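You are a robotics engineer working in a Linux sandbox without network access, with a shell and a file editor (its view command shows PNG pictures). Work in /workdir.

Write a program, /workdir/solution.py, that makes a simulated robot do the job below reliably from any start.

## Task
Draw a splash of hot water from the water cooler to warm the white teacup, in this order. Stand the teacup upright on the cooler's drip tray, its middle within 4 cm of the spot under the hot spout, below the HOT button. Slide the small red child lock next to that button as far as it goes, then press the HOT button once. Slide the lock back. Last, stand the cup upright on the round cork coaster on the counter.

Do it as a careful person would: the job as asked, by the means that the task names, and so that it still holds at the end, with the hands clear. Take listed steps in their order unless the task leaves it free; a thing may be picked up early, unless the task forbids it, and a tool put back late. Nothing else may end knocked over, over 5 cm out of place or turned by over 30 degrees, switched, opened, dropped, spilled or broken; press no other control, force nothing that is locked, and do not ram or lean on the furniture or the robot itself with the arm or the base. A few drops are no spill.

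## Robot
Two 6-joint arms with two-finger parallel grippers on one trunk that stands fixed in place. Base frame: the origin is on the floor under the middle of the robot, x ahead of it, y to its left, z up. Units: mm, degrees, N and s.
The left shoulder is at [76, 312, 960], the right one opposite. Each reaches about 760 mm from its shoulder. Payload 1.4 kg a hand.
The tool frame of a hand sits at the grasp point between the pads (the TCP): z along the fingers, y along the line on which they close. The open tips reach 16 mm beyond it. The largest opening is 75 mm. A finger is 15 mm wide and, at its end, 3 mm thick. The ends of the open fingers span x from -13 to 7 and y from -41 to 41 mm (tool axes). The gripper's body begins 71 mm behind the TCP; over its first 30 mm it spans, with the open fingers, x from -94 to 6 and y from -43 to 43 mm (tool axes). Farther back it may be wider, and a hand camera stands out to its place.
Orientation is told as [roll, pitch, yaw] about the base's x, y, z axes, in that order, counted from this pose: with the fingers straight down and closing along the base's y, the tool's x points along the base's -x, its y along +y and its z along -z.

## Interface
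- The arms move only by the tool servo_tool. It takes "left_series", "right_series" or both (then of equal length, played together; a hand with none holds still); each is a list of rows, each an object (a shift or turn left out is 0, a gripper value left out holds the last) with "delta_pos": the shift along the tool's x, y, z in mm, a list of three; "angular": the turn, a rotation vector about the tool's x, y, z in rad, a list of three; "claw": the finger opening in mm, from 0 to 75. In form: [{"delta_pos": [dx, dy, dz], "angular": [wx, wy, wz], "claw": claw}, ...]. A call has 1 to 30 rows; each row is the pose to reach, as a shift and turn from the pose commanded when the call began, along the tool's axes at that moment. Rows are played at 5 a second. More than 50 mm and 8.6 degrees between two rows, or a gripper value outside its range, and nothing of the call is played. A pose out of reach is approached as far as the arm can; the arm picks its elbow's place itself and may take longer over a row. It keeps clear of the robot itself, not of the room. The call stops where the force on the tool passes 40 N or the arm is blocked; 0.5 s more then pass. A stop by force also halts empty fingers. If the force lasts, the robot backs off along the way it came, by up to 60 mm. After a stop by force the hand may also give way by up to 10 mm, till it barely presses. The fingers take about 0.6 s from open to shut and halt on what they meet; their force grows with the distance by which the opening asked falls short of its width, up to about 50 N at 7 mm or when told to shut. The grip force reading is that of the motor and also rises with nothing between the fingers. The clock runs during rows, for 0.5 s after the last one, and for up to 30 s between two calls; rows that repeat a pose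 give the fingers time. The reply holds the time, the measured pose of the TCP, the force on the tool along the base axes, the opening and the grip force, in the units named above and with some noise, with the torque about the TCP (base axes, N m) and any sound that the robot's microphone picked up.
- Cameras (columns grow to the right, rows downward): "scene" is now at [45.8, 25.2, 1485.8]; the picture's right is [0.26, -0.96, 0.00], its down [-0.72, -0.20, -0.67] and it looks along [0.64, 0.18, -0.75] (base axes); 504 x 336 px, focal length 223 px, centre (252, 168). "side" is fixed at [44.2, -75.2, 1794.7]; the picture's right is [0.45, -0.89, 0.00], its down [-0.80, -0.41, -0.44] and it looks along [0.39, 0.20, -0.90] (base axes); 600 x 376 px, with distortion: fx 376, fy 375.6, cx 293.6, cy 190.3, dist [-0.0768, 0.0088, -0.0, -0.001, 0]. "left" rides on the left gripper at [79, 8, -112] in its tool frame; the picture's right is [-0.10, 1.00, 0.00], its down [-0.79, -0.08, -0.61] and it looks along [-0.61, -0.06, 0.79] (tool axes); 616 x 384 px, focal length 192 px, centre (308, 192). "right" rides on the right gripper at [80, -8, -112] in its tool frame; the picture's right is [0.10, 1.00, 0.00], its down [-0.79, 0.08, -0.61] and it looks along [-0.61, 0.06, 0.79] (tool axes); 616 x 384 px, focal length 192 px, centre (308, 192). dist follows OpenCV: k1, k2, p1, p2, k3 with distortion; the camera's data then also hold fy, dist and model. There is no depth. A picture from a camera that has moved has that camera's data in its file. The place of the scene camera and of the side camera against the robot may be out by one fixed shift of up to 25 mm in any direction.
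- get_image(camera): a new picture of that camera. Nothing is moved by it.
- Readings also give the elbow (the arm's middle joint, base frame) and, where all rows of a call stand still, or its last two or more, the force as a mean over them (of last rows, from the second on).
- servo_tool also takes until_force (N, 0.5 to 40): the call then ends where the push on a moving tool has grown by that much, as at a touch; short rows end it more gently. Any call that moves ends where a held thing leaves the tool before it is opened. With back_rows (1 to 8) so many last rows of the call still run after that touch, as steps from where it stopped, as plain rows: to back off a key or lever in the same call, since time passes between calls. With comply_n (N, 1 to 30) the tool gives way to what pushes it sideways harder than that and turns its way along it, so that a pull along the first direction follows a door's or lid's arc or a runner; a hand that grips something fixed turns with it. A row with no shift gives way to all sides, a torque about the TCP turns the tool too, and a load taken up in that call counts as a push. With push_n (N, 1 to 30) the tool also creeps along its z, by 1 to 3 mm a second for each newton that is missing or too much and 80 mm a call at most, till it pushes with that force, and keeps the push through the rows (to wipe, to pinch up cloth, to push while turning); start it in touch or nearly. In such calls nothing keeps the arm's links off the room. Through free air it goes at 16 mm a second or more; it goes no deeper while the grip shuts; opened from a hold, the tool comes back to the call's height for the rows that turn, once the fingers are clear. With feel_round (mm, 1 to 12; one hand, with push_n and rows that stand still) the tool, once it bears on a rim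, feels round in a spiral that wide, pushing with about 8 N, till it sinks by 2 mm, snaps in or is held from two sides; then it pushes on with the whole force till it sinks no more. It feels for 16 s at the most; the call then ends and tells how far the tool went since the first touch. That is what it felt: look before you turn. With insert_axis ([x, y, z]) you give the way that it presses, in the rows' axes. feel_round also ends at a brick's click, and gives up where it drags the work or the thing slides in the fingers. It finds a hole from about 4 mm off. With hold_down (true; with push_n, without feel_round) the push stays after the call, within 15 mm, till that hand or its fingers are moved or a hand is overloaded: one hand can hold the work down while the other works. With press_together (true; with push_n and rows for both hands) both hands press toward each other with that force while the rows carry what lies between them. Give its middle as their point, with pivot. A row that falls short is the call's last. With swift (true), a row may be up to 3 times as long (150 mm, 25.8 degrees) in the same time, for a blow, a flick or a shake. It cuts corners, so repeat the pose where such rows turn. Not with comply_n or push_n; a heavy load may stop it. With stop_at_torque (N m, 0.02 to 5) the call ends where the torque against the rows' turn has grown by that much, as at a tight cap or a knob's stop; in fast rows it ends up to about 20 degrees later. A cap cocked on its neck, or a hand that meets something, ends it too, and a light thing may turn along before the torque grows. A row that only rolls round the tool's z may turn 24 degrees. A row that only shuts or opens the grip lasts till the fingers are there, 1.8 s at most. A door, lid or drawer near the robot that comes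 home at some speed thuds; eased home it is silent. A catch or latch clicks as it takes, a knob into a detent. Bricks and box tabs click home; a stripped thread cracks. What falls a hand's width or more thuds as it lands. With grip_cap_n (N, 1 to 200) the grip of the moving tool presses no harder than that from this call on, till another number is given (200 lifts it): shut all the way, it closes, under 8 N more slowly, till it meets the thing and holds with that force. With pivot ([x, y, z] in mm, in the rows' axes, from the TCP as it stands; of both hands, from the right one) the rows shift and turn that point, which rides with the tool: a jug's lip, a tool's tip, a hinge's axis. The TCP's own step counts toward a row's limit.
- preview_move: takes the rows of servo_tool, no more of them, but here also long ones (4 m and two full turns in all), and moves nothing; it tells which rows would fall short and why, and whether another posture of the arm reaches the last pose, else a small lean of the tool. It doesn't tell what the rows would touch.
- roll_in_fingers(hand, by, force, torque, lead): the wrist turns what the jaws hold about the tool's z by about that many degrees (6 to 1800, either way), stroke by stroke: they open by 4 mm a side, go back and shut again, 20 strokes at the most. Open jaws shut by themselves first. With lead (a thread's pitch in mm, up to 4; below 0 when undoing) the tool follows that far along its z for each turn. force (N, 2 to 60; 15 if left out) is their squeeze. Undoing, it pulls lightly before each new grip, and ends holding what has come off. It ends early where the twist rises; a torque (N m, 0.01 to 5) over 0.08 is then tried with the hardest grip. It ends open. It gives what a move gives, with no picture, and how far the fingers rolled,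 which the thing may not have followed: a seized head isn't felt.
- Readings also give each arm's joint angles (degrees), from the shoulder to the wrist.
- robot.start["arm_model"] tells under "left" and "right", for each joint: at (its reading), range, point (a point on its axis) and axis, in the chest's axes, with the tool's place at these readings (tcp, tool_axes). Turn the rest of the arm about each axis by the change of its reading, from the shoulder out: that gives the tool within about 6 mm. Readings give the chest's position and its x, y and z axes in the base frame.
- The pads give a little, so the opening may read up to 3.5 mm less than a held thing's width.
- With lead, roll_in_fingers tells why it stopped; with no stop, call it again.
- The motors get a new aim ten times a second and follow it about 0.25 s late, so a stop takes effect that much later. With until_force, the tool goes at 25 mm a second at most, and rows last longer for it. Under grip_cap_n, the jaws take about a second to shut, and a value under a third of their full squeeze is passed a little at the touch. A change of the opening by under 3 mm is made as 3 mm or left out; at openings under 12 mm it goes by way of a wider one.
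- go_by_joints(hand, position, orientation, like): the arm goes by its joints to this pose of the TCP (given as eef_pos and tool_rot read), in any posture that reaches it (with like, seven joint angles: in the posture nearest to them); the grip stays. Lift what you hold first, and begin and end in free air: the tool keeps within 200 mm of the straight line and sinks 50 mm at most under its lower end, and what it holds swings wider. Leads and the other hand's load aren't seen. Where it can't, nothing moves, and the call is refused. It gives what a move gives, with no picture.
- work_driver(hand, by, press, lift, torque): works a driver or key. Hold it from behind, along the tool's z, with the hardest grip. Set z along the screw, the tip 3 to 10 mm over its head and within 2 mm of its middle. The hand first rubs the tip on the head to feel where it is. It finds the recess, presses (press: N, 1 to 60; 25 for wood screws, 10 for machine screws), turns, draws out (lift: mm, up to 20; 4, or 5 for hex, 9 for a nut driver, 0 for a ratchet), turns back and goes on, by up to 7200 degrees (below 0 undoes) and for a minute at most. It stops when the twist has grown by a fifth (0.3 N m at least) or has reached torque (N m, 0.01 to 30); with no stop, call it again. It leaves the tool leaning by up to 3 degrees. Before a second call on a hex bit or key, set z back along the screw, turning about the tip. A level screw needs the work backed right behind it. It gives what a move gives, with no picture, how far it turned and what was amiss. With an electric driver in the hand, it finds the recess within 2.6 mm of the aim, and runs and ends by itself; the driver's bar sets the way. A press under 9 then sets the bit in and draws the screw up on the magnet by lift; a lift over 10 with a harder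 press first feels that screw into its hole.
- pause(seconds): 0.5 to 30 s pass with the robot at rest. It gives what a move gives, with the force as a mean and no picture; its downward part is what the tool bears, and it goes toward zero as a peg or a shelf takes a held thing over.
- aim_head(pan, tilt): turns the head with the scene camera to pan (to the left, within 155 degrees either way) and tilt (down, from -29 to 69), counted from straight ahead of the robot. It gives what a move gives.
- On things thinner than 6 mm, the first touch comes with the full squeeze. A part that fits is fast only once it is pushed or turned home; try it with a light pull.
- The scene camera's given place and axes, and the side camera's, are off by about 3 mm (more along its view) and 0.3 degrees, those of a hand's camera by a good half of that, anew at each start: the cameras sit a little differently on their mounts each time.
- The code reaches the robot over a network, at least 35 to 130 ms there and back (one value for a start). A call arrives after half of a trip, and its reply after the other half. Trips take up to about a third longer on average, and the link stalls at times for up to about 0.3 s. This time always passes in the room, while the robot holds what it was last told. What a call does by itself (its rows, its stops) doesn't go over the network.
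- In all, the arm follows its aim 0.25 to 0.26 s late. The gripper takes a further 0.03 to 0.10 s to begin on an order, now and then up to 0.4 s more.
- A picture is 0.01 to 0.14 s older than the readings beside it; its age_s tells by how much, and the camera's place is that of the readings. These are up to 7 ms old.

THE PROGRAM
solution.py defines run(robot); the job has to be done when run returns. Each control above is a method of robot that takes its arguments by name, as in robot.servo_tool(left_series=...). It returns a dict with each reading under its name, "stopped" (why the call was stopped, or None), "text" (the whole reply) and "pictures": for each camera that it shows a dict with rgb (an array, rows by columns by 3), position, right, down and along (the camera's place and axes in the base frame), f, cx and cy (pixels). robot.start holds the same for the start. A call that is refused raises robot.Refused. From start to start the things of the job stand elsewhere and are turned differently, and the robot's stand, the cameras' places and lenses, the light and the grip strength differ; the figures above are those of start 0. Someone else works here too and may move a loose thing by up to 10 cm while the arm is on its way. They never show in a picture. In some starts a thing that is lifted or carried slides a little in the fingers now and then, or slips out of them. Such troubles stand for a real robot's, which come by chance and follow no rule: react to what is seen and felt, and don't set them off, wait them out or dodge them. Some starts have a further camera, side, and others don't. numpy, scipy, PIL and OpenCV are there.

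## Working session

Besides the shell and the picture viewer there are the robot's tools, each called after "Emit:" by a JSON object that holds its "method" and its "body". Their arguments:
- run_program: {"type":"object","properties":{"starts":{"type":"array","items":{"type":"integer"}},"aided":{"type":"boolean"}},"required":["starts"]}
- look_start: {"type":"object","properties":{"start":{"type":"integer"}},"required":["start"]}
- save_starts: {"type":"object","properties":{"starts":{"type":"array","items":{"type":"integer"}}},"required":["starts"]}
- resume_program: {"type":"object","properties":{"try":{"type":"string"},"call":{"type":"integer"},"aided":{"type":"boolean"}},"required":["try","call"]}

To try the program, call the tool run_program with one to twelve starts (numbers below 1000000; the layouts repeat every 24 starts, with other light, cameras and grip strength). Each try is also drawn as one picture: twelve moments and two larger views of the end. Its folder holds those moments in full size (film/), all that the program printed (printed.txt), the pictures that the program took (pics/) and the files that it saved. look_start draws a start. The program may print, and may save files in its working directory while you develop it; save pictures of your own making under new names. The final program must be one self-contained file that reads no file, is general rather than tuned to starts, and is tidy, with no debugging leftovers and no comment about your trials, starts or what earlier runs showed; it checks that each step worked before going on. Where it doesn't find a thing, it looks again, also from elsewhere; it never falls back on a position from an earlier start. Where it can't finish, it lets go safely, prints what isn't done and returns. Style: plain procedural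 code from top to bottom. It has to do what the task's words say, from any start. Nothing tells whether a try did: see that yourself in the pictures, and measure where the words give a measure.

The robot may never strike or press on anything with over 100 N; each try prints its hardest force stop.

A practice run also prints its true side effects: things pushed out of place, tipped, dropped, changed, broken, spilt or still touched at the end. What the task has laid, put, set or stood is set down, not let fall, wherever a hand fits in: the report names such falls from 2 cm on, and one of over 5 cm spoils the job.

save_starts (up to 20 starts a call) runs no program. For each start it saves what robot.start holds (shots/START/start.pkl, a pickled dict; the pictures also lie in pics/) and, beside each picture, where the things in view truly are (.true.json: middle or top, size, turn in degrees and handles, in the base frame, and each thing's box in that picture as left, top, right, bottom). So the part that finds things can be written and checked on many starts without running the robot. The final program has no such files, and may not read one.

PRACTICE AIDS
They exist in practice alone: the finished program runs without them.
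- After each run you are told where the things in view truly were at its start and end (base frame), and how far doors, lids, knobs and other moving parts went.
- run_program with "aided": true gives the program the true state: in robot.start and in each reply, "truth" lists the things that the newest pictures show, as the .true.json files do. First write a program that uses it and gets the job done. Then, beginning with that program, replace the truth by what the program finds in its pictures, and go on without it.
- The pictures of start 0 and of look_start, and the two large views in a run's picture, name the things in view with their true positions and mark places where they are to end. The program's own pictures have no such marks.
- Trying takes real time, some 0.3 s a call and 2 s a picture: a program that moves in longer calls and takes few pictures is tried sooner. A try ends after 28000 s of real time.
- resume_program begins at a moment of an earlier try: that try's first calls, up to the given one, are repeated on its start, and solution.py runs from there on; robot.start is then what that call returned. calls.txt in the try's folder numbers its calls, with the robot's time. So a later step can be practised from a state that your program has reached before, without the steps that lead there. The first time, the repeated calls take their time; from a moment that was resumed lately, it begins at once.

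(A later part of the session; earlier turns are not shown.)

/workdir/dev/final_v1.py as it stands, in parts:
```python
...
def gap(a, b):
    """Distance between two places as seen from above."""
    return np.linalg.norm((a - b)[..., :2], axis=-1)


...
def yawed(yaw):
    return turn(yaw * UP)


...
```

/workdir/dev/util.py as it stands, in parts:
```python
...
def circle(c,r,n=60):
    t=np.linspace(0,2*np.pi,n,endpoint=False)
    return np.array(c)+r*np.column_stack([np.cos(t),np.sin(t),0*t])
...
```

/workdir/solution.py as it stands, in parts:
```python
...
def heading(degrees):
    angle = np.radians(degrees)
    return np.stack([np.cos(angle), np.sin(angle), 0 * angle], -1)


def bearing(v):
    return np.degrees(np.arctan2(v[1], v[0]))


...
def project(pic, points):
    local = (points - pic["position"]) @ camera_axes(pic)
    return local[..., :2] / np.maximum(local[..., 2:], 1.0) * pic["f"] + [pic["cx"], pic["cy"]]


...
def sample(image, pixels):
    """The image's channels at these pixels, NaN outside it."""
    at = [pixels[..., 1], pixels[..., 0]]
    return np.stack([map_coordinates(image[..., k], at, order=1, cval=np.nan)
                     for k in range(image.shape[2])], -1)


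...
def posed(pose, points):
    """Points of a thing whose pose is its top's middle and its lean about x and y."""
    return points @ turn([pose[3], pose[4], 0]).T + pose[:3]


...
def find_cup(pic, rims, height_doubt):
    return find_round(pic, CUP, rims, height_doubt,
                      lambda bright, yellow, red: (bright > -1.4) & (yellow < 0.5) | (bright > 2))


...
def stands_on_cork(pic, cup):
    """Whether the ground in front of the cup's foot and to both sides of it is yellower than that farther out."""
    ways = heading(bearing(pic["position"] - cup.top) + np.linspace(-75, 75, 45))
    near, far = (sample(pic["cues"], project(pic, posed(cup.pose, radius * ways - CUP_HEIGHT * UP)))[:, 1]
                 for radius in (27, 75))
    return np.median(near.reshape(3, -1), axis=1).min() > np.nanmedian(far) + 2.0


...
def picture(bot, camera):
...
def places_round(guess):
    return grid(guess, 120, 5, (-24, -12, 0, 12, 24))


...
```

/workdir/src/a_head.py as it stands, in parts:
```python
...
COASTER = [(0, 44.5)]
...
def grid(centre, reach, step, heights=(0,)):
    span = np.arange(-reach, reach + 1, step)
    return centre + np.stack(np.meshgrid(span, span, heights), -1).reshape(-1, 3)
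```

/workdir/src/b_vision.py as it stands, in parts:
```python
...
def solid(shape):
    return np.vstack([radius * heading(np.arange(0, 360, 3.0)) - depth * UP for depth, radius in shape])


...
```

View /workdir/view/tray.png

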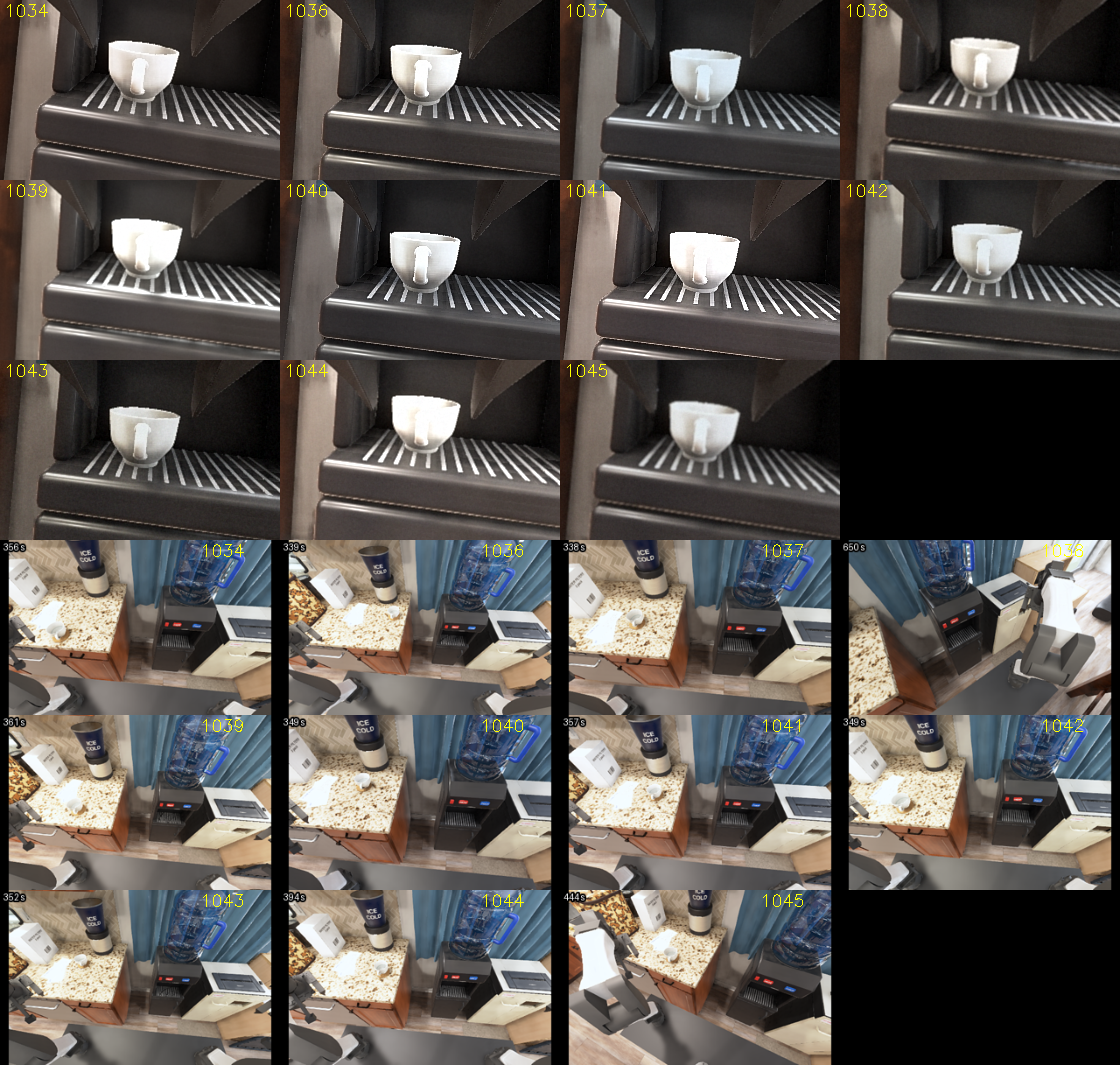

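View /workdir/runs/036_start1038/film.png

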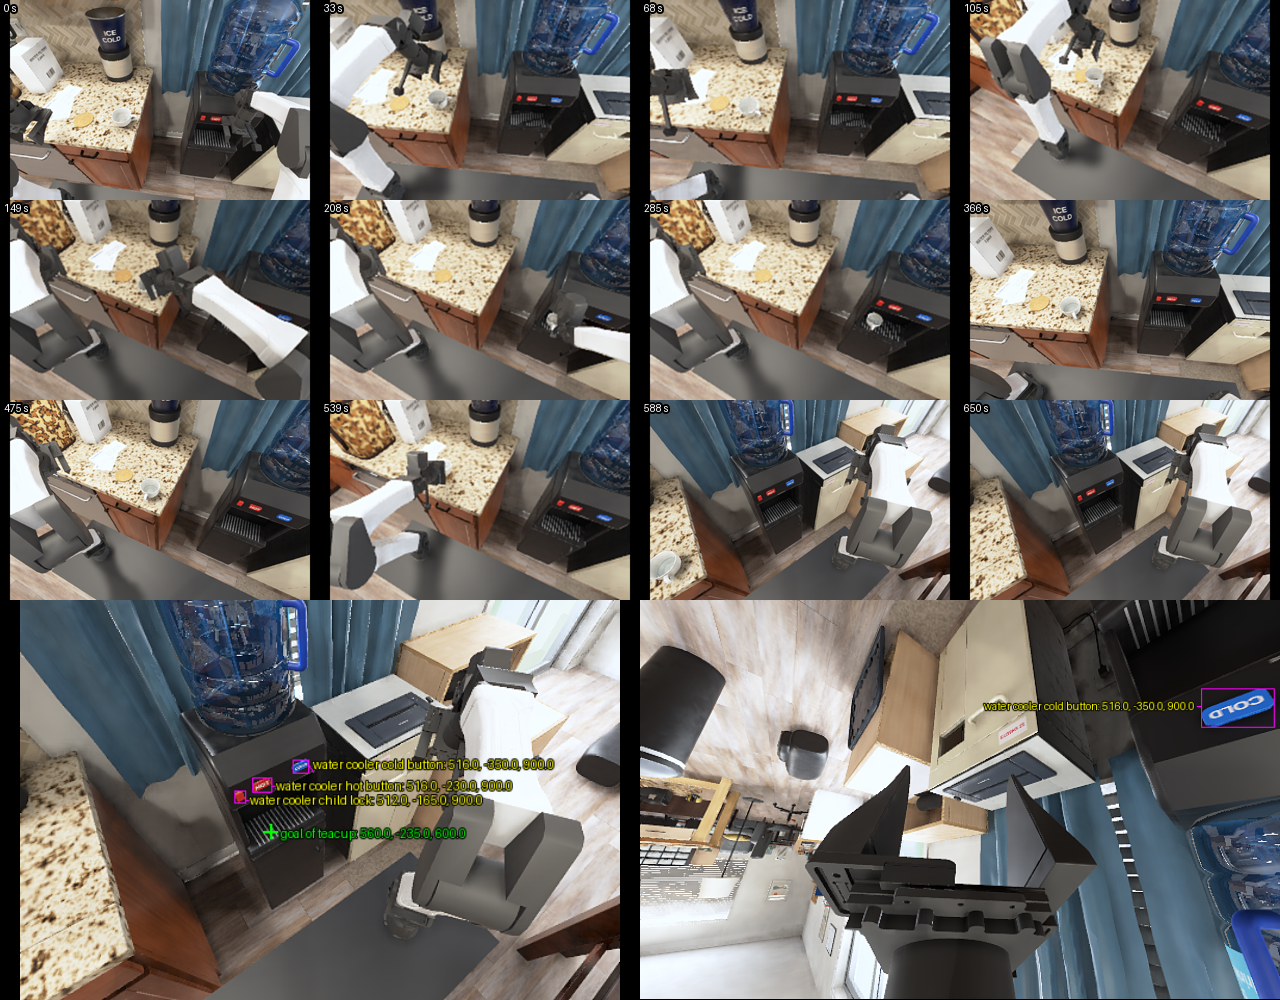

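```bash
cd /workdir && cat > dev/mont.py <<'E'
import sys,glob,cv2,numpy as np
run,lo,hi=sys.argv[1],int(sys.argv[2]),int(sys.argv[3])
fs=[f for f in sorted(glob.glob(run+'/pics/*.png')) if lo<=int(f.split('/')[-1][:3])<=hi]
T=[]
for f in fs:
    im=cv2.imread(f)
    if 'left' in f.split('/')[-1] or 'right' in f.split('/')[-1]: im=cv2.rotate(im[0:260,108:508],cv2.ROTATE_180)
    im=cv2.resize(im,(360,234));cv2.putText(im,f.split('/')[-1][:-4],(4,16),0,.55,(0,0,255),2);T.append(im)
while len(T)%4:T.append(0*T[0])
cv2.imwrite(sys.argv[4],np.vstack([np.hstack(T[i:i+4]) for i in range(0,len(T),4)]))
print(len(fs))
E
ls runs/036_start1038/pics/*.png | xargs -n1 basename | tr '\n' ' '; echo; ls runs/036_start1035/pics/*.png | xargs -n1 basename | tr '\n' ' '; echo
python dev/mont.py runs/036_start1038 400 999 view/m1038.png; python dev/mont.py runs/036_start1035 1 200 view/m1035.png
```

```text
000_left.png 000_right.png 000_scene.png 000_side.png 008_scene.png 015_right.png 023_scene.png 029_left.png 033_left.png 060_left.png 070_right.png 073_right.png 086_scene.png 089_left.png 092_left.png 095_left.png 120_left.png 132_right.png 146_right.png 148_right.png 150_right.png 169_right.png 177_right.png 214_right.png 217_right.png 231_right.png 266_right.png 274_scene.png 283_right.png 297_right.png 300_right.png 302_right.png 330_left.png 332_left.png 338_scene.png 343_left.png 346_left.png 355_left.png 357_left.png 359_left.png 382_left.png 384_left.png 387_left.png 398_left.png 400_left.png 402_left.png 437_scene.png 442_scene.png 444_left.png 446_left.png 452_scene.png 456_left.png 459_left.png 468_left.png 470_left.png 473_left.png 494_left.png 497_left.png 508_left.png 510_left.png 512_left.png 544_scene.png 549_scene.png 551_left.png 553_left.png 559_scene.png 563_left.png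 566_left.png 569_left.png 577_left.png 579_left.png 581_left.png 603_left.png 
000_left.png 000_right.png 000_scene.png 000_side.png 008_scene.png 015_right.png 023_scene.png 028_left.png 032_left.png 049_scene.png 054_left.png 056_left.png 060_left.png 086_left.png 098_right.png 101_right.png 128_scene.png 131_scene.png 134_scene.png 137_scene.png 140_scene.png 143_scene.png 151_scene.png 154_scene.png 166_scene.png 169_scene.png 172_scene.png 175_scene.png 178_scene.png 181_scene.png 188_scene.png 200_scene.png 203_scene.png 206_scene.png 209_scene.png 212_scene.png 215_scene.png 222_scene.png 225_scene.png 228_left.png 230_left.png 232_left.png 234_left.png 236_left.png 248_scene.png 251_scene.png 254_scene.png 257_scene.png 260_scene.png 263_scene.png 270_scene.png 273_scene.png 276_scene.png 279_scene.png 282_scene.png 
29
28
```

View /workdir/view/m1035.png

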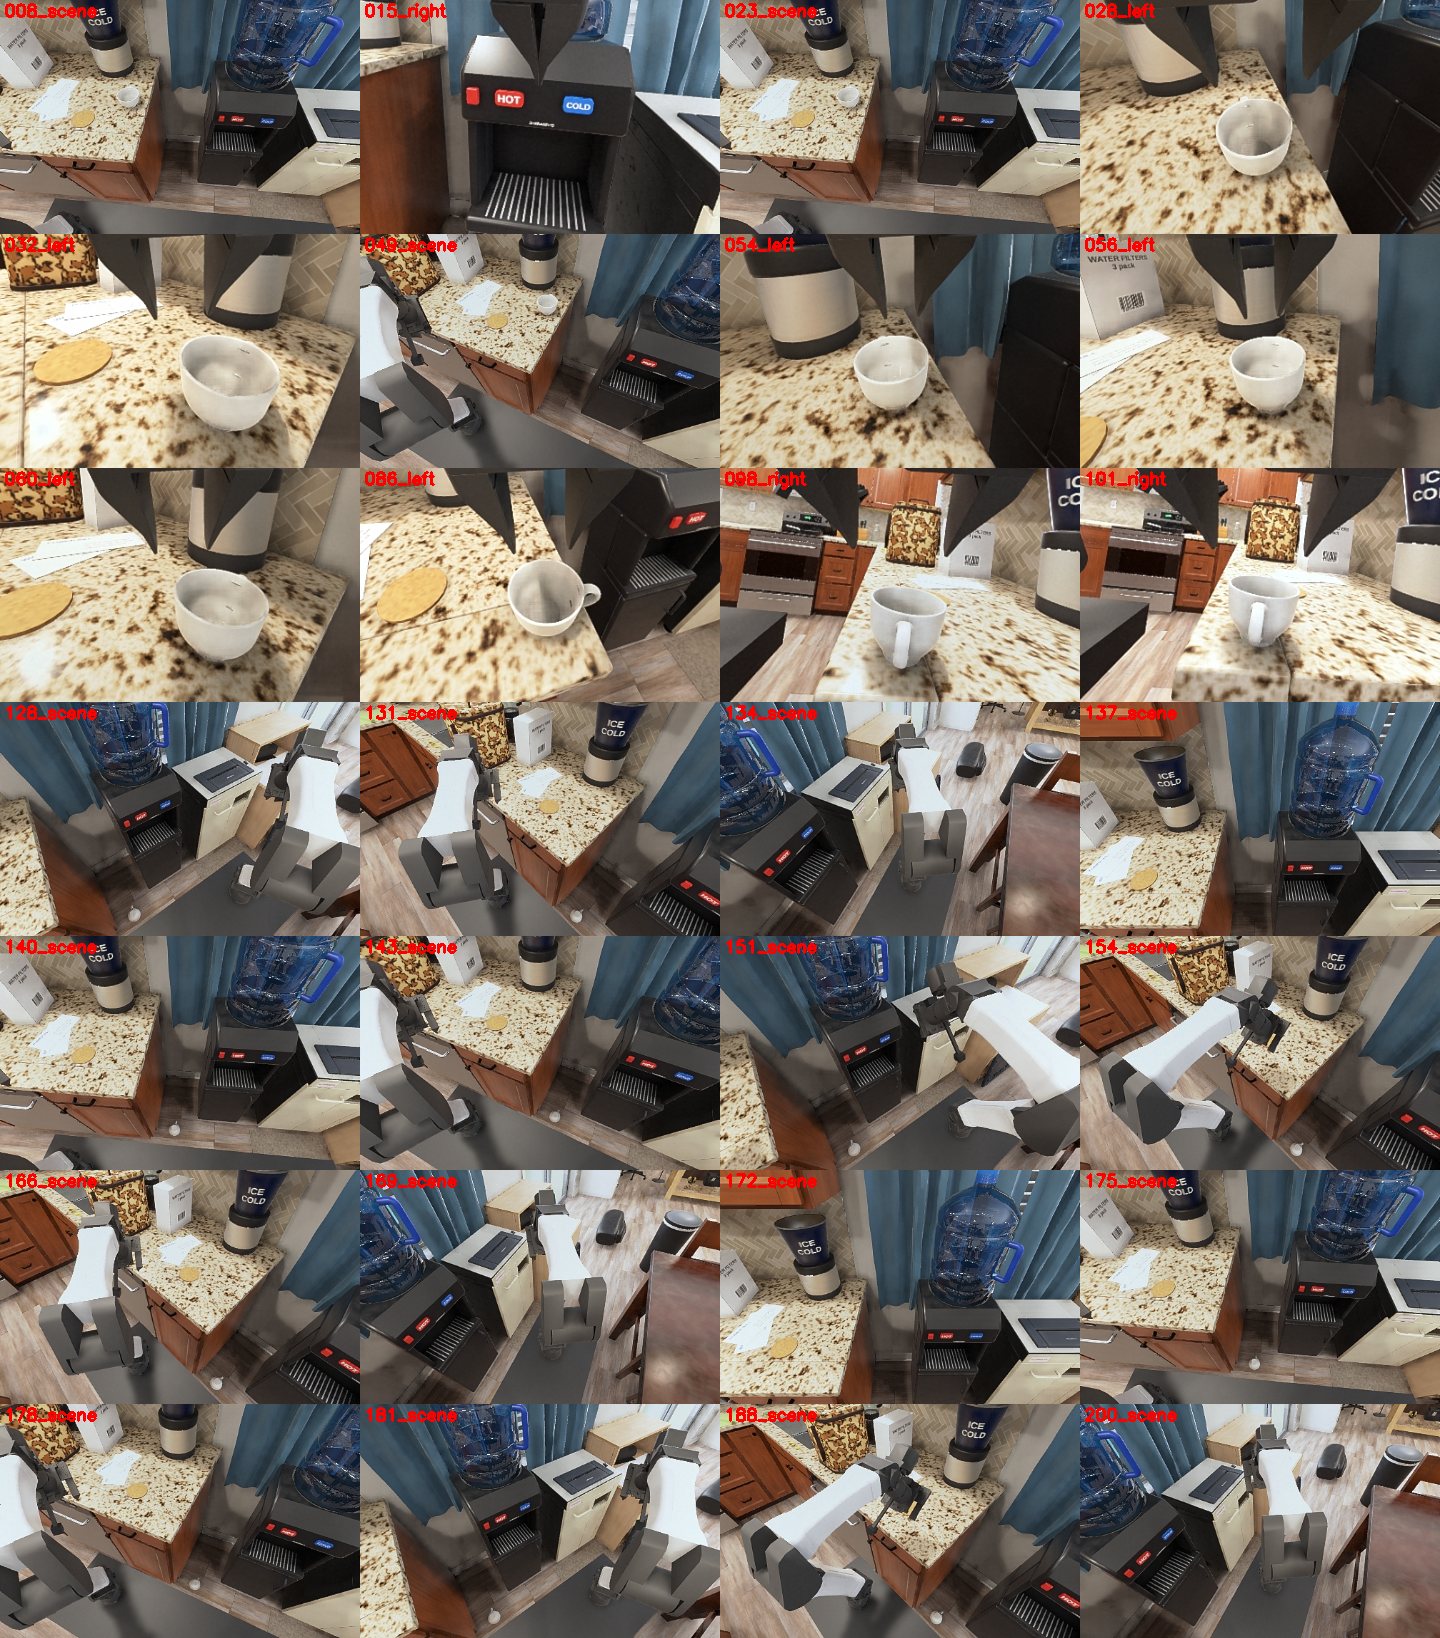

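```bash
cd /workdir && cat > dev/corkcheck.py <<'E'
import sys,glob,json,cv2,numpy as np,importlib.util
from types import SimpleNamespace as N
sp=importlib.util.spec_from_file_location('s',sys.argv[1]);S=importlib.util.module_from_spec(sp);sp.loader.exec_module(S)
def load(j):
    m=json.load(open(j));rgb=cv2.imread(j[:-4]+'png')[...,::-1].copy()
    class R:
        def get_image(s,camera): return {'pictures':{camera:dict(m,rgb=rgb)}}
    return S.picture(N(robot=R()),'right')
T=[]
for n in ('384','387','494','497','603'):
    pic=load(f'runs/036_start1038/pics/{n}_left.json')
    cup=S.find_cup(pic,S.places_round(np.array([420.,415,978])),40)
    ways=S.heading(S.bearing(pic['position']-cup.top)+np.linspace(-75,75,45))
    px=[S.project(pic,S.posed(cup.pose,r*ways-62*S.UP)) for r in (27,75)]
    near,far=(S.sample(pic['cues'],p)[:,1] for p in px)
    print(n,np.round(cup.pose,1),round(cup.quality,2),np.round(np.median(near.reshape(3,-1),axis=1),2),np.round(np.nanmedian(far),2),S.stands_on_cork(pic,cup))
    im=cv2.resize(pic['rgb'][...,::-1].copy(),None,fx=3,fy=3,interpolation=cv2.INTER_CUBIC)
    for p in np.vstack(px): cv2.circle(im,tuple(int(v) for v in p*3+1),1,(255,0,0),-1)
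    c=(S.project(pic,cup.top-45*S.UP)*3).astype(int)
    t=cv2.rotate(cv2.copyMakeBorder(im,200,200,200,200,0)[c[1]:c[1]+400,c[0]:c[0]+400],cv2.ROTATE_180);cv2.putText(t,n,(4,20),0,.7,(0,0,255),2);T.append(t)
T.append(0*T[0])
cv2.imwrite('view/cork.png',np.vstack([np.hstack(T[:3]),np.hstack(T[3:])]))
E
python dev/corkcheck.py solution.py
```

```text
384 [440.1 416.  950.2  -1.4   4.1] 1.19 [4.12 3.9  5.48] 3.12 False
387 [ 4.382e+02  4.153e+02  9.511e+02 -9.000e-01  4.300e+00] 1.3 [5.11 4.85 5.51] 3.04 False
494 [438.  414.7 949.3  -1.4   4.4] 1.22 [4.71 4.09 5.43] 2.75 False
497 [437.4 413.8 951.7  -1.    4.4] 1.16 [5.39 5.09 5.66] 2.97 True
603 [434.7 415.6 949.7  -1.4   4.4] 1.15 [5.27 4.96 5.64] 2.68 True
```

View /workdir/view/cork.png

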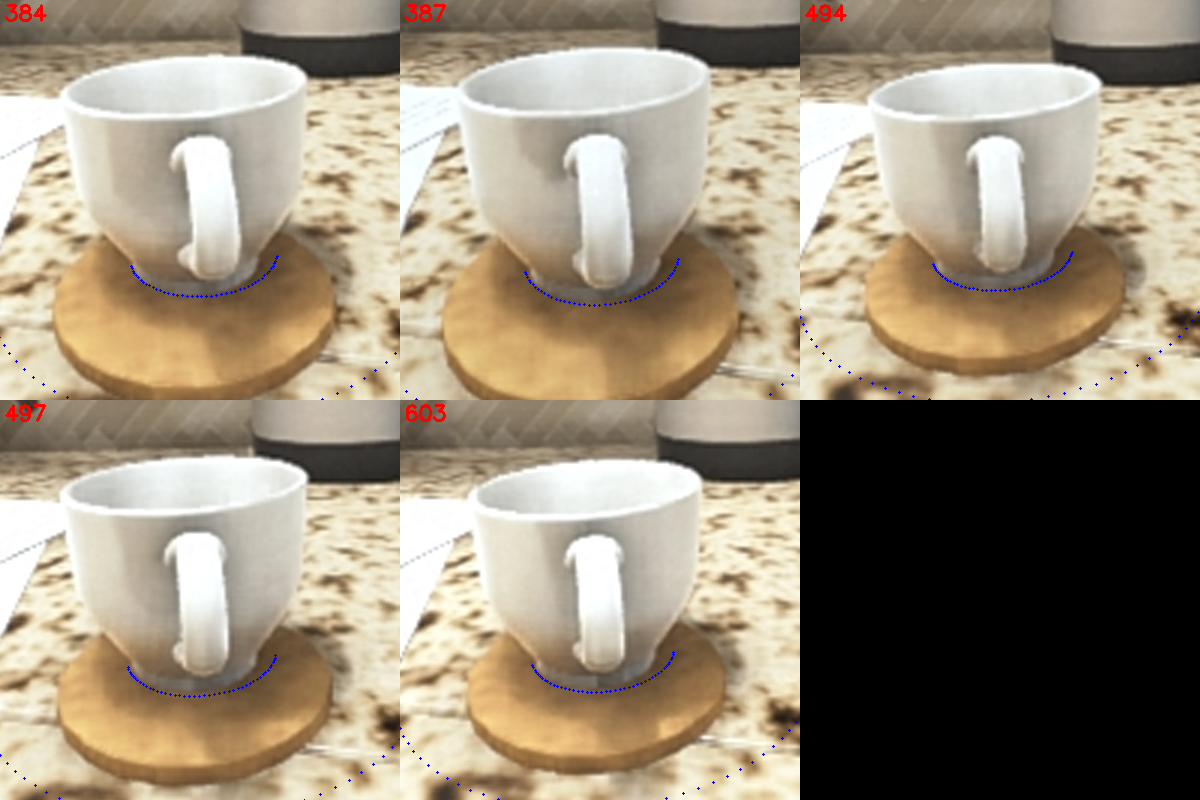

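```bash
cd /workdir && for s in 1044 1045; do ls runs/036_start$s/pics/*.png | xargs -n1 basename | tr '\n' ' '; echo; done; python dev/mont.py runs/036_start1038 20 135 view/a.png; python dev/mont.py runs/036_start1044 20 125 view/b.png;  python dev/mont.py runs/036_start1045 270 999 view/c.png
```

```text
000_left.png 000_right.png 000_scene.png 000_side.png 008_scene.png 014_right.png 022_scene.png 027_left.png 031_left.png 055_left.png 067_right.png 080_scene.png 083_left.png 087_left.png 112_left.png 123_right.png 139_right.png 141_right.png 143_right.png 161_right.png 169_right.png 203_right.png 207_right.png 222_right.png 254_right.png 261_scene.png 269_right.png 284_right.png 286_right.png 288_right.png 314_left.png 320_scene.png 325_left.png 328_left.png 336_left.png 338_left.png 340_left.png 362_left.png 
000_left.png 000_right.png 000_scene.png 000_side.png 009_scene.png 016_right.png 024_scene.png 029_left.png 034_left.png 060_left.png 072_right.png 074_right.png 091_right.png 094_right.png 096_right.png 115_right.png 124_right.png 162_right.png 166_right.png 183_right.png 218_right.png 226_scene.png 236_right.png 249_right.png 251_right.png 253_right.png 280_left.png 287_scene.png 290_left.png 293_left.png 295_left.png 305_left.png 307_left.png 309_left.png 332_left.png 334_left.png 345_scene.png 350_scene.png 355_scene.png 357_left.png 360_left.png 363_left.png 365_left.png 375_left.png 377_left.png 379_left.png 400_left.png 402_left.png 
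12
10
22
```

View /workdir/view/a.png

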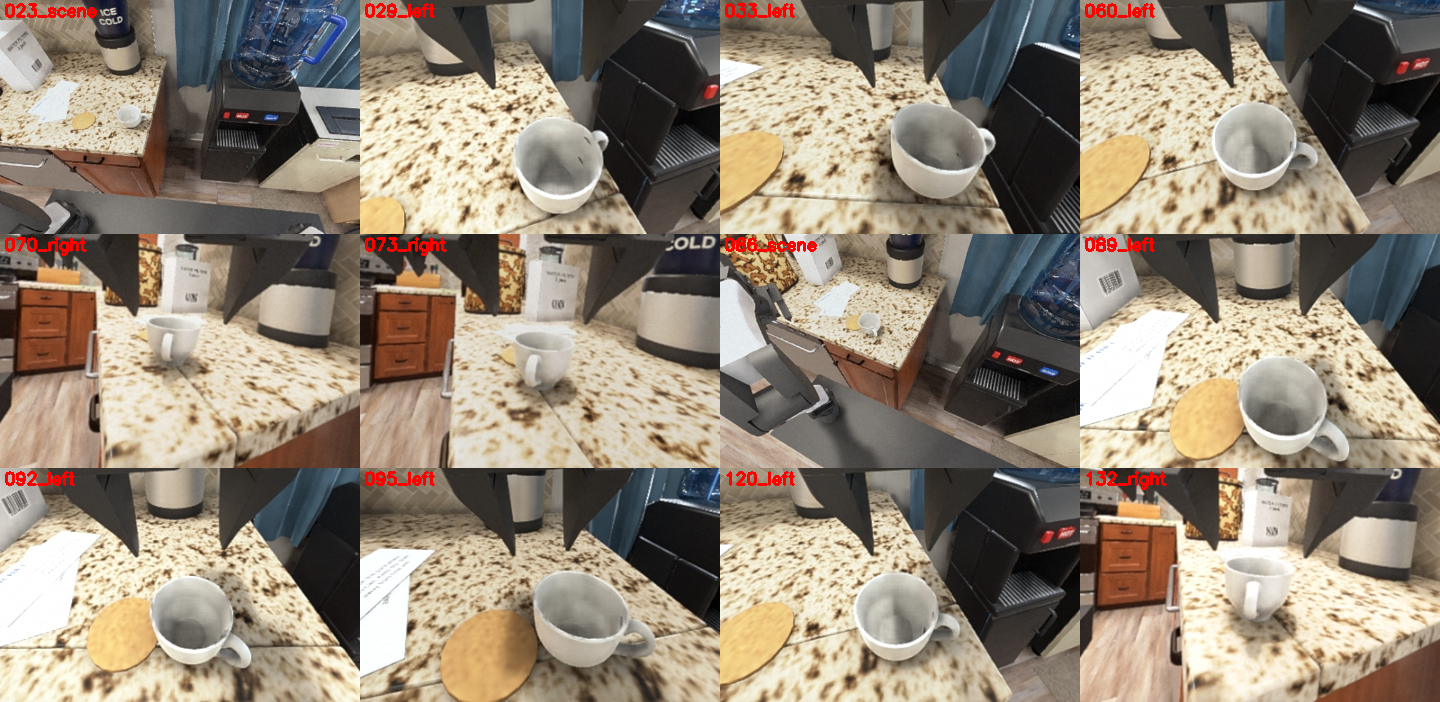

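View /workdir/view/b.png

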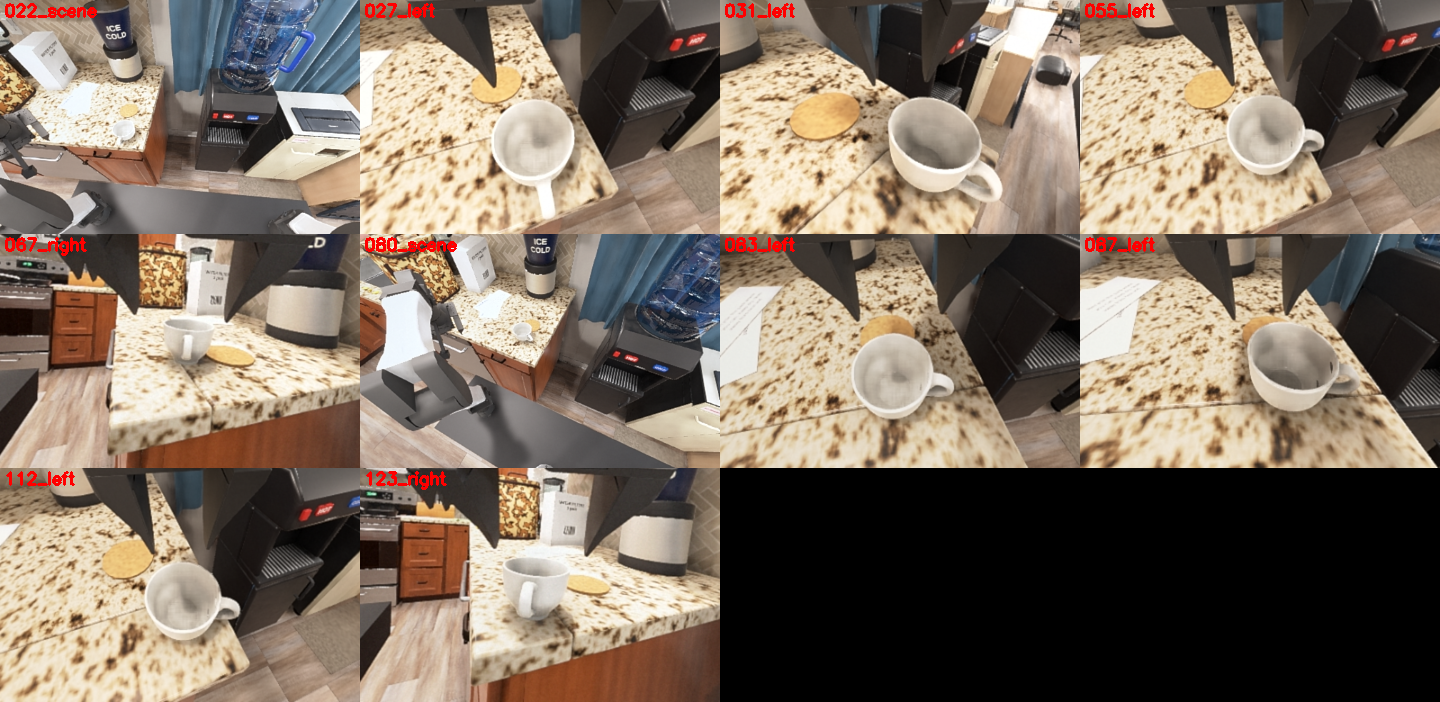

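View /workdir/view/c.png

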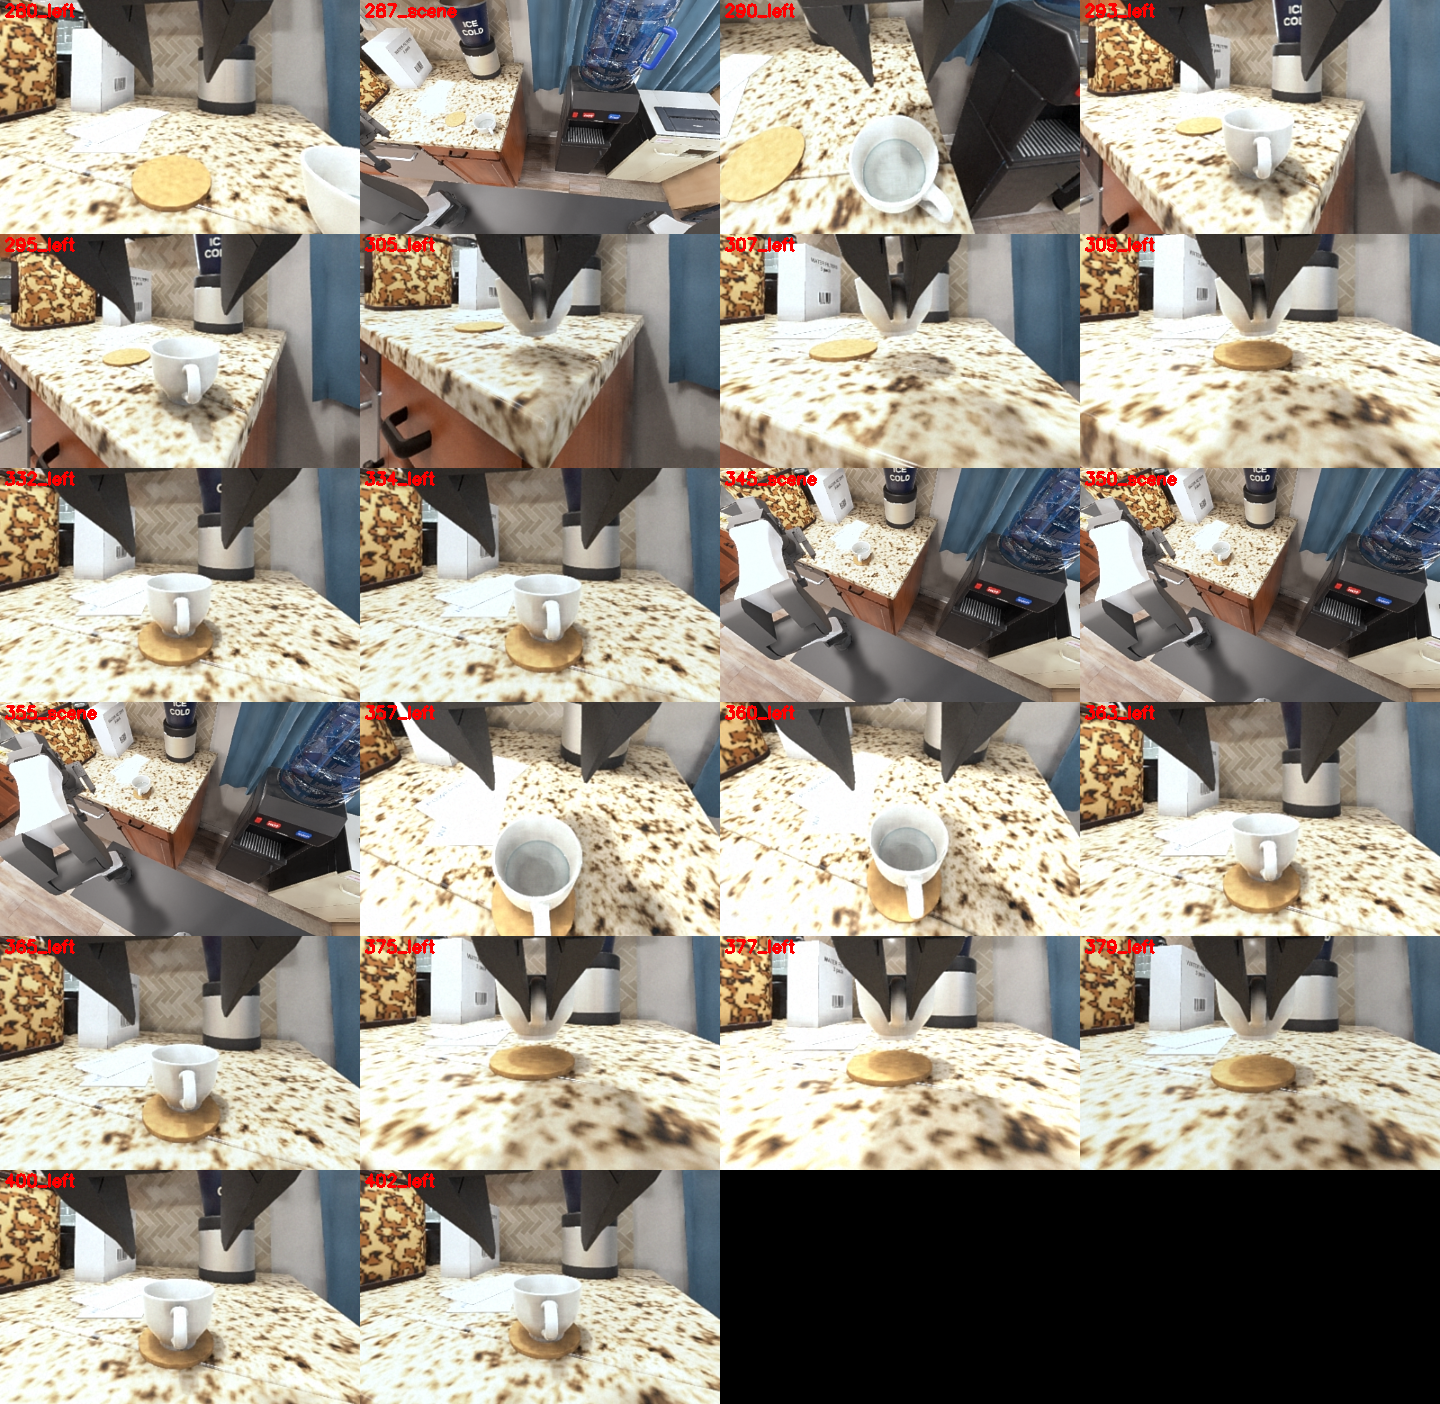

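```bash
cd /workdir && cat > dev/corkset.py <<'E'
import sys,glob,json,cv2,numpy as np,importlib.util,pickle,os
from types import SimpleNamespace as N
from multiprocessing import Pool
sp=importlib.util.spec_from_file_location('s','/workdir/dev/final_v1.py');S=importlib.util.module_from_spec(sp);sp.loader.exec_module(S)
def load(j):
    m=json.load(open(j));rgb=cv2.imread(j[:-4]+'png')[...,::-1].copy()
    class R:
        def get_image(s,camera): return {'pictures':{camera:dict(m,rgb=rgb)}}
    return S.picture(N(robot=R()),'right')
def toolpose(j,m):
    s=1 if 'left' in os.path.basename(j) else -1
    M=np.column_stack([[-.1*s,1,0],[-.79,-.08*s,-.61],[-.61,-.06*s,.79]])
    A=np.column_stack([m['right'],m['down'],m['along']])@np.linalg.inv(M)
    return np.array(m['position'])-A@[79,8*s,-112],A
def one(j):
    m=json.load(open(j));p,A=toolpose(j,m)
    tilt=np.degrees(np.arccos(-A[2,2]/np.linalg.norm(A[:,2])))
    if abs(tilt-52)>5 or not 990<p[2]<1065: return
    guess=p-S.yawed(S.bearing(A[:,2]))@S.LOOK_ON_COUNTER
    pic=load(j);cup=S.find_cup(pic,S.places_round(guess),40)
    if cup is None or S.gap(cup.top,guess)>45: return
    return j,cup.pose,cup.quality
if __name__=='__main__':
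    js=[j for j in sorted(glob.glob('runs/0[1-3]*/pics/*.json')) if 'true' not in j and ('_left' in j or '_right' in j) and '/000_' not in j]
    print(len(js))
    with Pool(os.cpu_count()) as P: out=[o for o in P.map(one,js,20) if o]
    pickle.dump(out,open('dev/corkset.pkl','wb'));print(len(out))
E
nproc; export OMP_NUM_THREADS=1; time python dev/corkset.py
```

```text
2
2565
338
real	3m47.052s
user	7m13.377s
sys	0m10.682s
```

```bash
cd /workdir && cat > dev/corkeval.py <<'E'
import sys,pickle,glob,cv2,numpy as np
sys.path.insert(0,'dev')
from corkset import S,load
from multiprocessing import Pool
UP,H=S.UP,S.CUP_HEIGHT
def off_coaster(pic,cup):
    ground=S.grid(-H*UP,120,4)
    pixels=S.project(pic,S.posed(cup.pose,ground))
    body=cv2.convexHull(S.project(pic,S.posed(cup.pose,S.solid(S.CUP))).astype(np.float32))
    yellow=S.sample(pic["cues"],pixels)[:,1]
    seen=np.isfinite(yellow)&[cv2.pointPolygonTest(body,pixel,True)<-3 for pixel in pixels.tolist()]
    middles=S.grid(-H*UP,40,2)
    out=S.gap(ground[seen],middles[:,None])-S.COASTER[0][1]
    on,beside=(band@yellow[seen]/(band.sum(1)+20) for band in (out<0,(out>0)&(out<20)))
    step=on-beside
    on,beside=(band@yellow[seen]/np.maximum(band.sum(1),1) for band in (out<0,(out>0)&(out<20)))
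    step=on-beside
    m=middles[step.argmax()]
    return step.max(),m
def one(o):
    j,pose,q=o
    pic=load(j);cup=S.SimpleNamespace(pose=pose,top=pose[:3])
    s,m=off_coaster(pic,cup)
    t=S.heading(S.bearing(pic['position']-cup.top))
    return j,S.stands_on_cork(pic,cup),s,m@t,m@np.cross(UP,t)
if __name__=='__main__':
    D=pickle.load(open('dev/corkset.pkl','rb'))
    with Pool(2) as P: R=P.map(one,D)
    pickle.dump(R,open('dev/corkres.pkl','wb'))
    pos=[r for r in R if r[1]];neg=[r for r in R if not r[1]]
    a=np.array([r[2:] for r in pos]);print('old yes',len(pos),'step',np.percentile(a[:,0],[0,5,50,100]).round(1),'toward',np.percentile(a[:,1],[0,5,50,95,100]).round(),'side',np.percentile(a[:,2],[0,5,50,95,100]).round(),'gap',np.percentile(np.hypot(a[:,1],a[:,2]),[50,90,95,100]).round())
    print('old no',len(neg))
    for r in sorted(neg,key=lambda r:-r[2])[:16]: print(r[0][5:],np.round(r[2:],1))
    print('worst yes')
    for r in sorted(pos,key=lambda r:-np.hypot(*r[3:]))[:8]: print(r[0][5:],np.round(r[2:],1))
E
export OMP_NUM_THREADS=1; time python dev/corkeval.py
```

```text
old yes 102 step [1.9 2.9 3.3 3.7] toward [-9.  2. 12. 29. 41.] side [-13.  -8.  -2.   5.   7.] gap [12. 24. 29. 41.]
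old no 236
017_start96/pics/042_right.json [  3.6 -38.5   0. ]
036_start1038/pics/494_left.json [ 3.  22.2 -2.8]
036_start1038/pics/382_left.json [ 3.  25.4 -5.7]
032_start1015/pics/071_right.json [  3.  -50.7   5.5]
036_start1038/pics/384_left.json [ 3.  25.6 -5. ]
015_start85/pics/264_left.json [  3.  -42.2   0. ]
014_start48/pics/266_left.json [  2.9 -44.6  -2.8]
036_start1038/pics/387_left.json [ 2.9 23.5 -5.4]
016_start91/pics/280_left.json [  2.9 -50.5  -7.1]
035_start1024/pics/306_left.json [  2.8 -41.2  -1.5]
022_start140/pics/059_right.json [  2.8 -38.   -0.8]
026_start1010/pics/283_left.json [  2.8 -48.9  -7.8]
017_start97/pics/325_left.json [  2.8 -41.1  -2.7]
016_start90/pics/269_left.json [  2.7 -45.1  -6.7]
026_start1005/pics/311_left.json [  2.7 -51.6  -9.6]
017_start103/pics/270_left.json [  2.5 -39.6  -2. ]
worst yes
014_start54/pics/304_left.json [ 3.1 41.   4.7]
014_start54/pics/306_left.json [ 2.9 33.9  4.2]
013_start68/pics/223_right.json [ 3.4 31.1 -7.8]
014_start51/pics/315_left.json [ 3.  31.6  0.1]
014_start52/pics/296_left.json [ 3.3 30.6 -5.2]
014_start49/pics/289_left.json [ 3.1 28.5  3.2]
014_start50/pics/321_left.json [ 3.5 28.5 -2.6]
014_start48/pics/300_left.json [ 3.2 27.8 -3. ]
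real	0m33.545s
user	0m59.347s
sys	0m6.348s
```

```bash
cd /workdir && f=$(ls shots/*/pics/*scene.true.json | head -1); python - "$f" <<'E'
import json,sys,pickle,numpy as np
d=json.load(open(sys.argv[1]))
for t in (d if isinstance(d,list) else d.get('things',d)):
    if 'cup' in str(t)[:60] or 'coaster' in str(t)[:60]: print(t)
for r in pickle.load(open('dev/corkres.pkl','rb')):
    if r[0].startswith('runs/036') and r[2]>2: print(r[0][5:],r[1],np.round(r[2:],1))
E
grep -n "bbox\|11\b" dev/an2.py | head
```

```text
{'name': 'teacup', 'centre': [387.0, 227.0, 941.0], 'size': [112.0, 86.0, 62.0], 'yaw': -80.0, 'tilt': 0, 'foot_top_z': [910.0, 972.0], 'handles': [[397.0, 176.0, 950.0]], 'box': [191, 176, 230, 206]}
{'name': 'cork coaster', 'centre': [527.0, 378.0, 913.0], 'size': [92.0, 92.0, 6.0], 'yaw': 36.0, 'tilt': 0, 'foot_top_z': [910.0, 916.0], 'box': [176, 149, 202, 169]}
036_start1034/pics/335_left.json True [ 3.6 12.4 -2.4]
036_start1036/pics/319_left.json True [ 3.3 10.6 -4.9]
036_start1037/pics/284_left.json False [  2.3 -51.   -4.5]
036_start1037/pics/318_left.json True [ 3.4 12.7 -7.2]
036_start1038/pics/132_right.json False [  2.3 -47.5   4.9]
036_start1038/pics/382_left.json False [ 3.  25.4 -5.7]
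036_start1038/pics/384_left.json False [ 3.  25.6 -5. ]
036_start1038/pics/387_left.json False [ 2.9 23.5 -5.4]
036_start1038/pics/494_left.json False [ 3.  22.2 -2.8]
036_start1038/pics/497_left.json True [ 3.2 12.  -1.8]
036_start1038/pics/603_left.json True [ 3.1 18.3 -1.8]
036_start1039/pics/317_left.json True [ 3.5 11.9 -2.6]
036_start1040/pics/284_left.json False [  2.  -44.7  -4.9]
036_start1040/pics/314_left.json True [ 3.1  6.7 -9.1]
036_start1041/pics/284_left.json False [  2.3 -48.6  -4.6]
036_start1041/pics/333_left.json True [ 3.1  5.9 -2.2]
036_start1042/pics/334_left.json True [ 3.5 10.  -1.8]
036_start1043/pics/334_left.json True [ 2.9  7.4 -3. ]
036_start1044/pics/123_right.json False [  2.3 -42.    1.5]
036_start1044/pics/362_left.json True [ 3.3 12.   0.4]
036_start1045/pics/332_left.json True [ 3.5 15.8 -3.2]
036_start1045/pics/334_left.json True [ 3.4 17.8 -3.2]
036_start1045/pics/363_left.json True [ 3.4 17.8 -3.5]
036_start1045/pics/365_left.json True [ 3.4 21.  -6.6]
036_start1045/pics/400_left.json True [ 3.4 -0.6 -1.9]
036_start1045/pics/402_left.json True [ 3.4 -0.6 -1.9]
```

```bash
cd /workdir && cat > dev/corkeval2.py <<'E'
import sys,pickle,numpy as np
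sys.path.insert(0,'dev')
from corkset import S,load
D=pickle.load(open('dev/corkset.pkl','rb'));R=pickle.load(open('dev/corkres.pkl','rb'))
radii=(27,30,33,36,39,75,90)
rows=[]
for (j,pose,q),r in zip(D,R):
    pic=load(j)
    ways=S.heading(S.bearing(pic['position']-pose[:3])+np.linspace(-75,75,45))
    y=np.array([S.sample(pic['cues'],S.project(pic,S.posed(pose,k*ways-62*S.UP)))[:,1] for k in radii])
    rows.append((j,r[2]>1.8 and np.hypot(r[3],r[4])<42 and r[3]>-20,y))
pickle.dump(rows,open('dev/corkrows.pkl','wb'))
for idx in ([0],[0,2],[0,3],[0,1,2,3],[0,2,4]):
  for far in (5,6):
    m=np.array([np.median(y[idx].reshape(len(idx),3,-1),axis=2).max(0).min()-np.nanmedian(y[far]) for j,l,y in rows]);L=np.array([l for j,l,y in rows])
    print([radii[i] for i in idx],radii[far],'on',L.sum(),np.sort(m[L])[:6].round(2),'off',(~L).sum(),np.sort(m[~L])[-6:].round(2))
E
python dev/corkeval2.py
```

```text
[27] 75 on 106 [0.41 1.02 1.49 1.8  2.25 2.29] off 232 [1.51 1.58 1.65 1.68 1.76 1.8 ]
[27] 90 on 106 [1.15 1.37 1.77 2.28 2.62 2.62] off 232 [1.13 1.24 1.24 1.34 1.36 1.39]
[27, 33] 75 on 106 [2.4  2.48 2.65 2.82 2.86 2.91] off 232 [1.85 1.92 1.95 1.96 2.11 2.25]
[27, 33] 90 on 106 [1.31 2.79 2.89 2.96 3.01 3.12] off 232 [1.4  1.46 1.48 1.6  1.67 1.67]
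[27, 36] 75 on 106 [2.46 2.54 2.83 2.86 2.88 2.89] off 232 [1.83 1.87 1.91 1.95 2.1  2.39]
[27, 36] 90 on 106 [1.45 2.79 2.96 3.   3.02 3.3 ] off 232 [1.4  1.45 1.67 1.7  1.81 1.9 ]
[27, 30, 33, 36] 75 on 106 [2.54 2.58 2.83 2.86 2.89 2.91] off 232 [1.95 2.04 2.11 2.14 2.34 2.39]
[27, 30, 33, 36] 90 on 106 [1.45 2.79 2.96 3.   3.02 3.3 ] off 232 [1.6  1.67 1.7  1.8  1.81 1.9 ]
[27, 33, 39] 75 on 106 [2.48 2.54 2.86 2.87 2.95 2.96] off 232 [1.92 2.02 2.04 2.11 2.25 2.39]
[27, 33, 39] 90 on 106 [1.45 2.79 2.96 3.01 3.07 3.23] off 232 [1.61 1.65 1.67 1.86 1.9  1.99]
```

```bash
cd /workdir && python - <<'E'
import pickle,numpy as np
rows=pickle.load(open('dev/corkrows.pkl','rb'));L=np.array([l for j,l,y in rows])
for far in ([6],[5,6]):
    m=np.array([np.median(y[[0,2]].reshape(2,3,-1),axis=2).max(0).min()-np.nanmedian(y[far]) for j,l,y in rows])
    print(far,np.sort(m[L])[:6].round(2),np.sort(m[~L])[-6:].round(2))
    for i in np.argsort(np.where(L,m,99))[:3]:
        j,l,y=rows[i];print('  ',j,m[i].round(2),np.median(y[[0,2]].reshape(2,3,-1),axis=2).round(1).tolist(),np.nanmedian(y[5]).round(2),np.nanmedian(y[6]).round(2),np.isnan(y[6]).sum())
E
grep -n "def stands_on_cork" -A8 src/*.py; grep -n "middle of the coaster" -B2 src/*.py; cat dev/mk.sh
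```

```text
[6] [1.31 2.79 2.89 2.96 3.01 3.12] [1.4  1.46 1.48 1.6  1.67 1.67]
   runs/032_start1018/pics/074_right.json 1.31 [[2.9, 2.6, 2.8], [2.5, 2.7, 3.1]] 0.33 1.42 0
   runs/022_start123/pics/417_left.json 2.79 [[6.3, 6.3, 4.8], [6.4, 6.3, 3.2]] 1.85 2.01 18
   runs/017_start101/pics/310_left.json 2.89 [[6.4, 6.3, 6.0], [6.7, 6.5, 6.3]] 3.07 3.42 0
[5, 6] [2.03 2.91 3.14 3.15 3.17 3.25] [1.47 1.47 1.49 1.53 1.65 1.84]
   runs/032_start1018/pics/074_right.json 2.03 [[2.9, 2.6, 2.8], [2.5, 2.7, 3.1]] 0.33 1.42 0
   runs/022_start123/pics/417_left.json 2.91 [[6.3, 6.3, 4.8], [6.4, 6.3, 3.2]] 1.85 2.01 18
   runs/032_start1013/pics/326_left.json 3.14 [[6.7, 6.6, 6.2], [6.9, 6.9, 6.5]] 3.24 3.34 4
src/b_vision.py:172:def stands_on_cork(pic, cup):
src/b_vision.py-173-    """Whether the ground in front of the cup's foot and to both sides of it is yellower than that farther out."""
src/b_vision.py-174-    ways = heading(bearing(pic["position"] - cup.top) + np.linspace(-75, 75, 45))
src/b_vision.py-175-    near, far = (sample(pic["cues"], project(pic, posed(cup.pose, radius * ways - CUP_HEIGHT * UP)))[:, 1]
src/b_vision.py-176-                 for radius in (27, 75))
src/b_vision.py-177-    return np.median(near.reshape(3, -1), axis=1).min() > np.nanmedian(far) + 2.0
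src/b_vision.py-178-
src/b_vision.py-179-
src/b_vision.py-180-def swing_in_grip(pic, here, axes):
src/e_task.py-360-        raise Mishap("the coaster was not under the cup")
src/e_task.py-361-    if gap(cup.place, bot.coaster) > 16:
src/e_task.py:362:        raise Mishap("the cup does not stand in the middle of the coaster")
cd /workdir; cat src/a_head.py src/b_vision.py src/c_vision2.py src/d_motion.py src/e_task.py > solution.py
if [ "$1" != final ]; then cat dev/wrap.py >> solution.py; fi
python -m pyflakes solution.py 2>/dev/null; python -c "import ast;ast.parse(open('solution.py').read())"; wc -l solution.py
```

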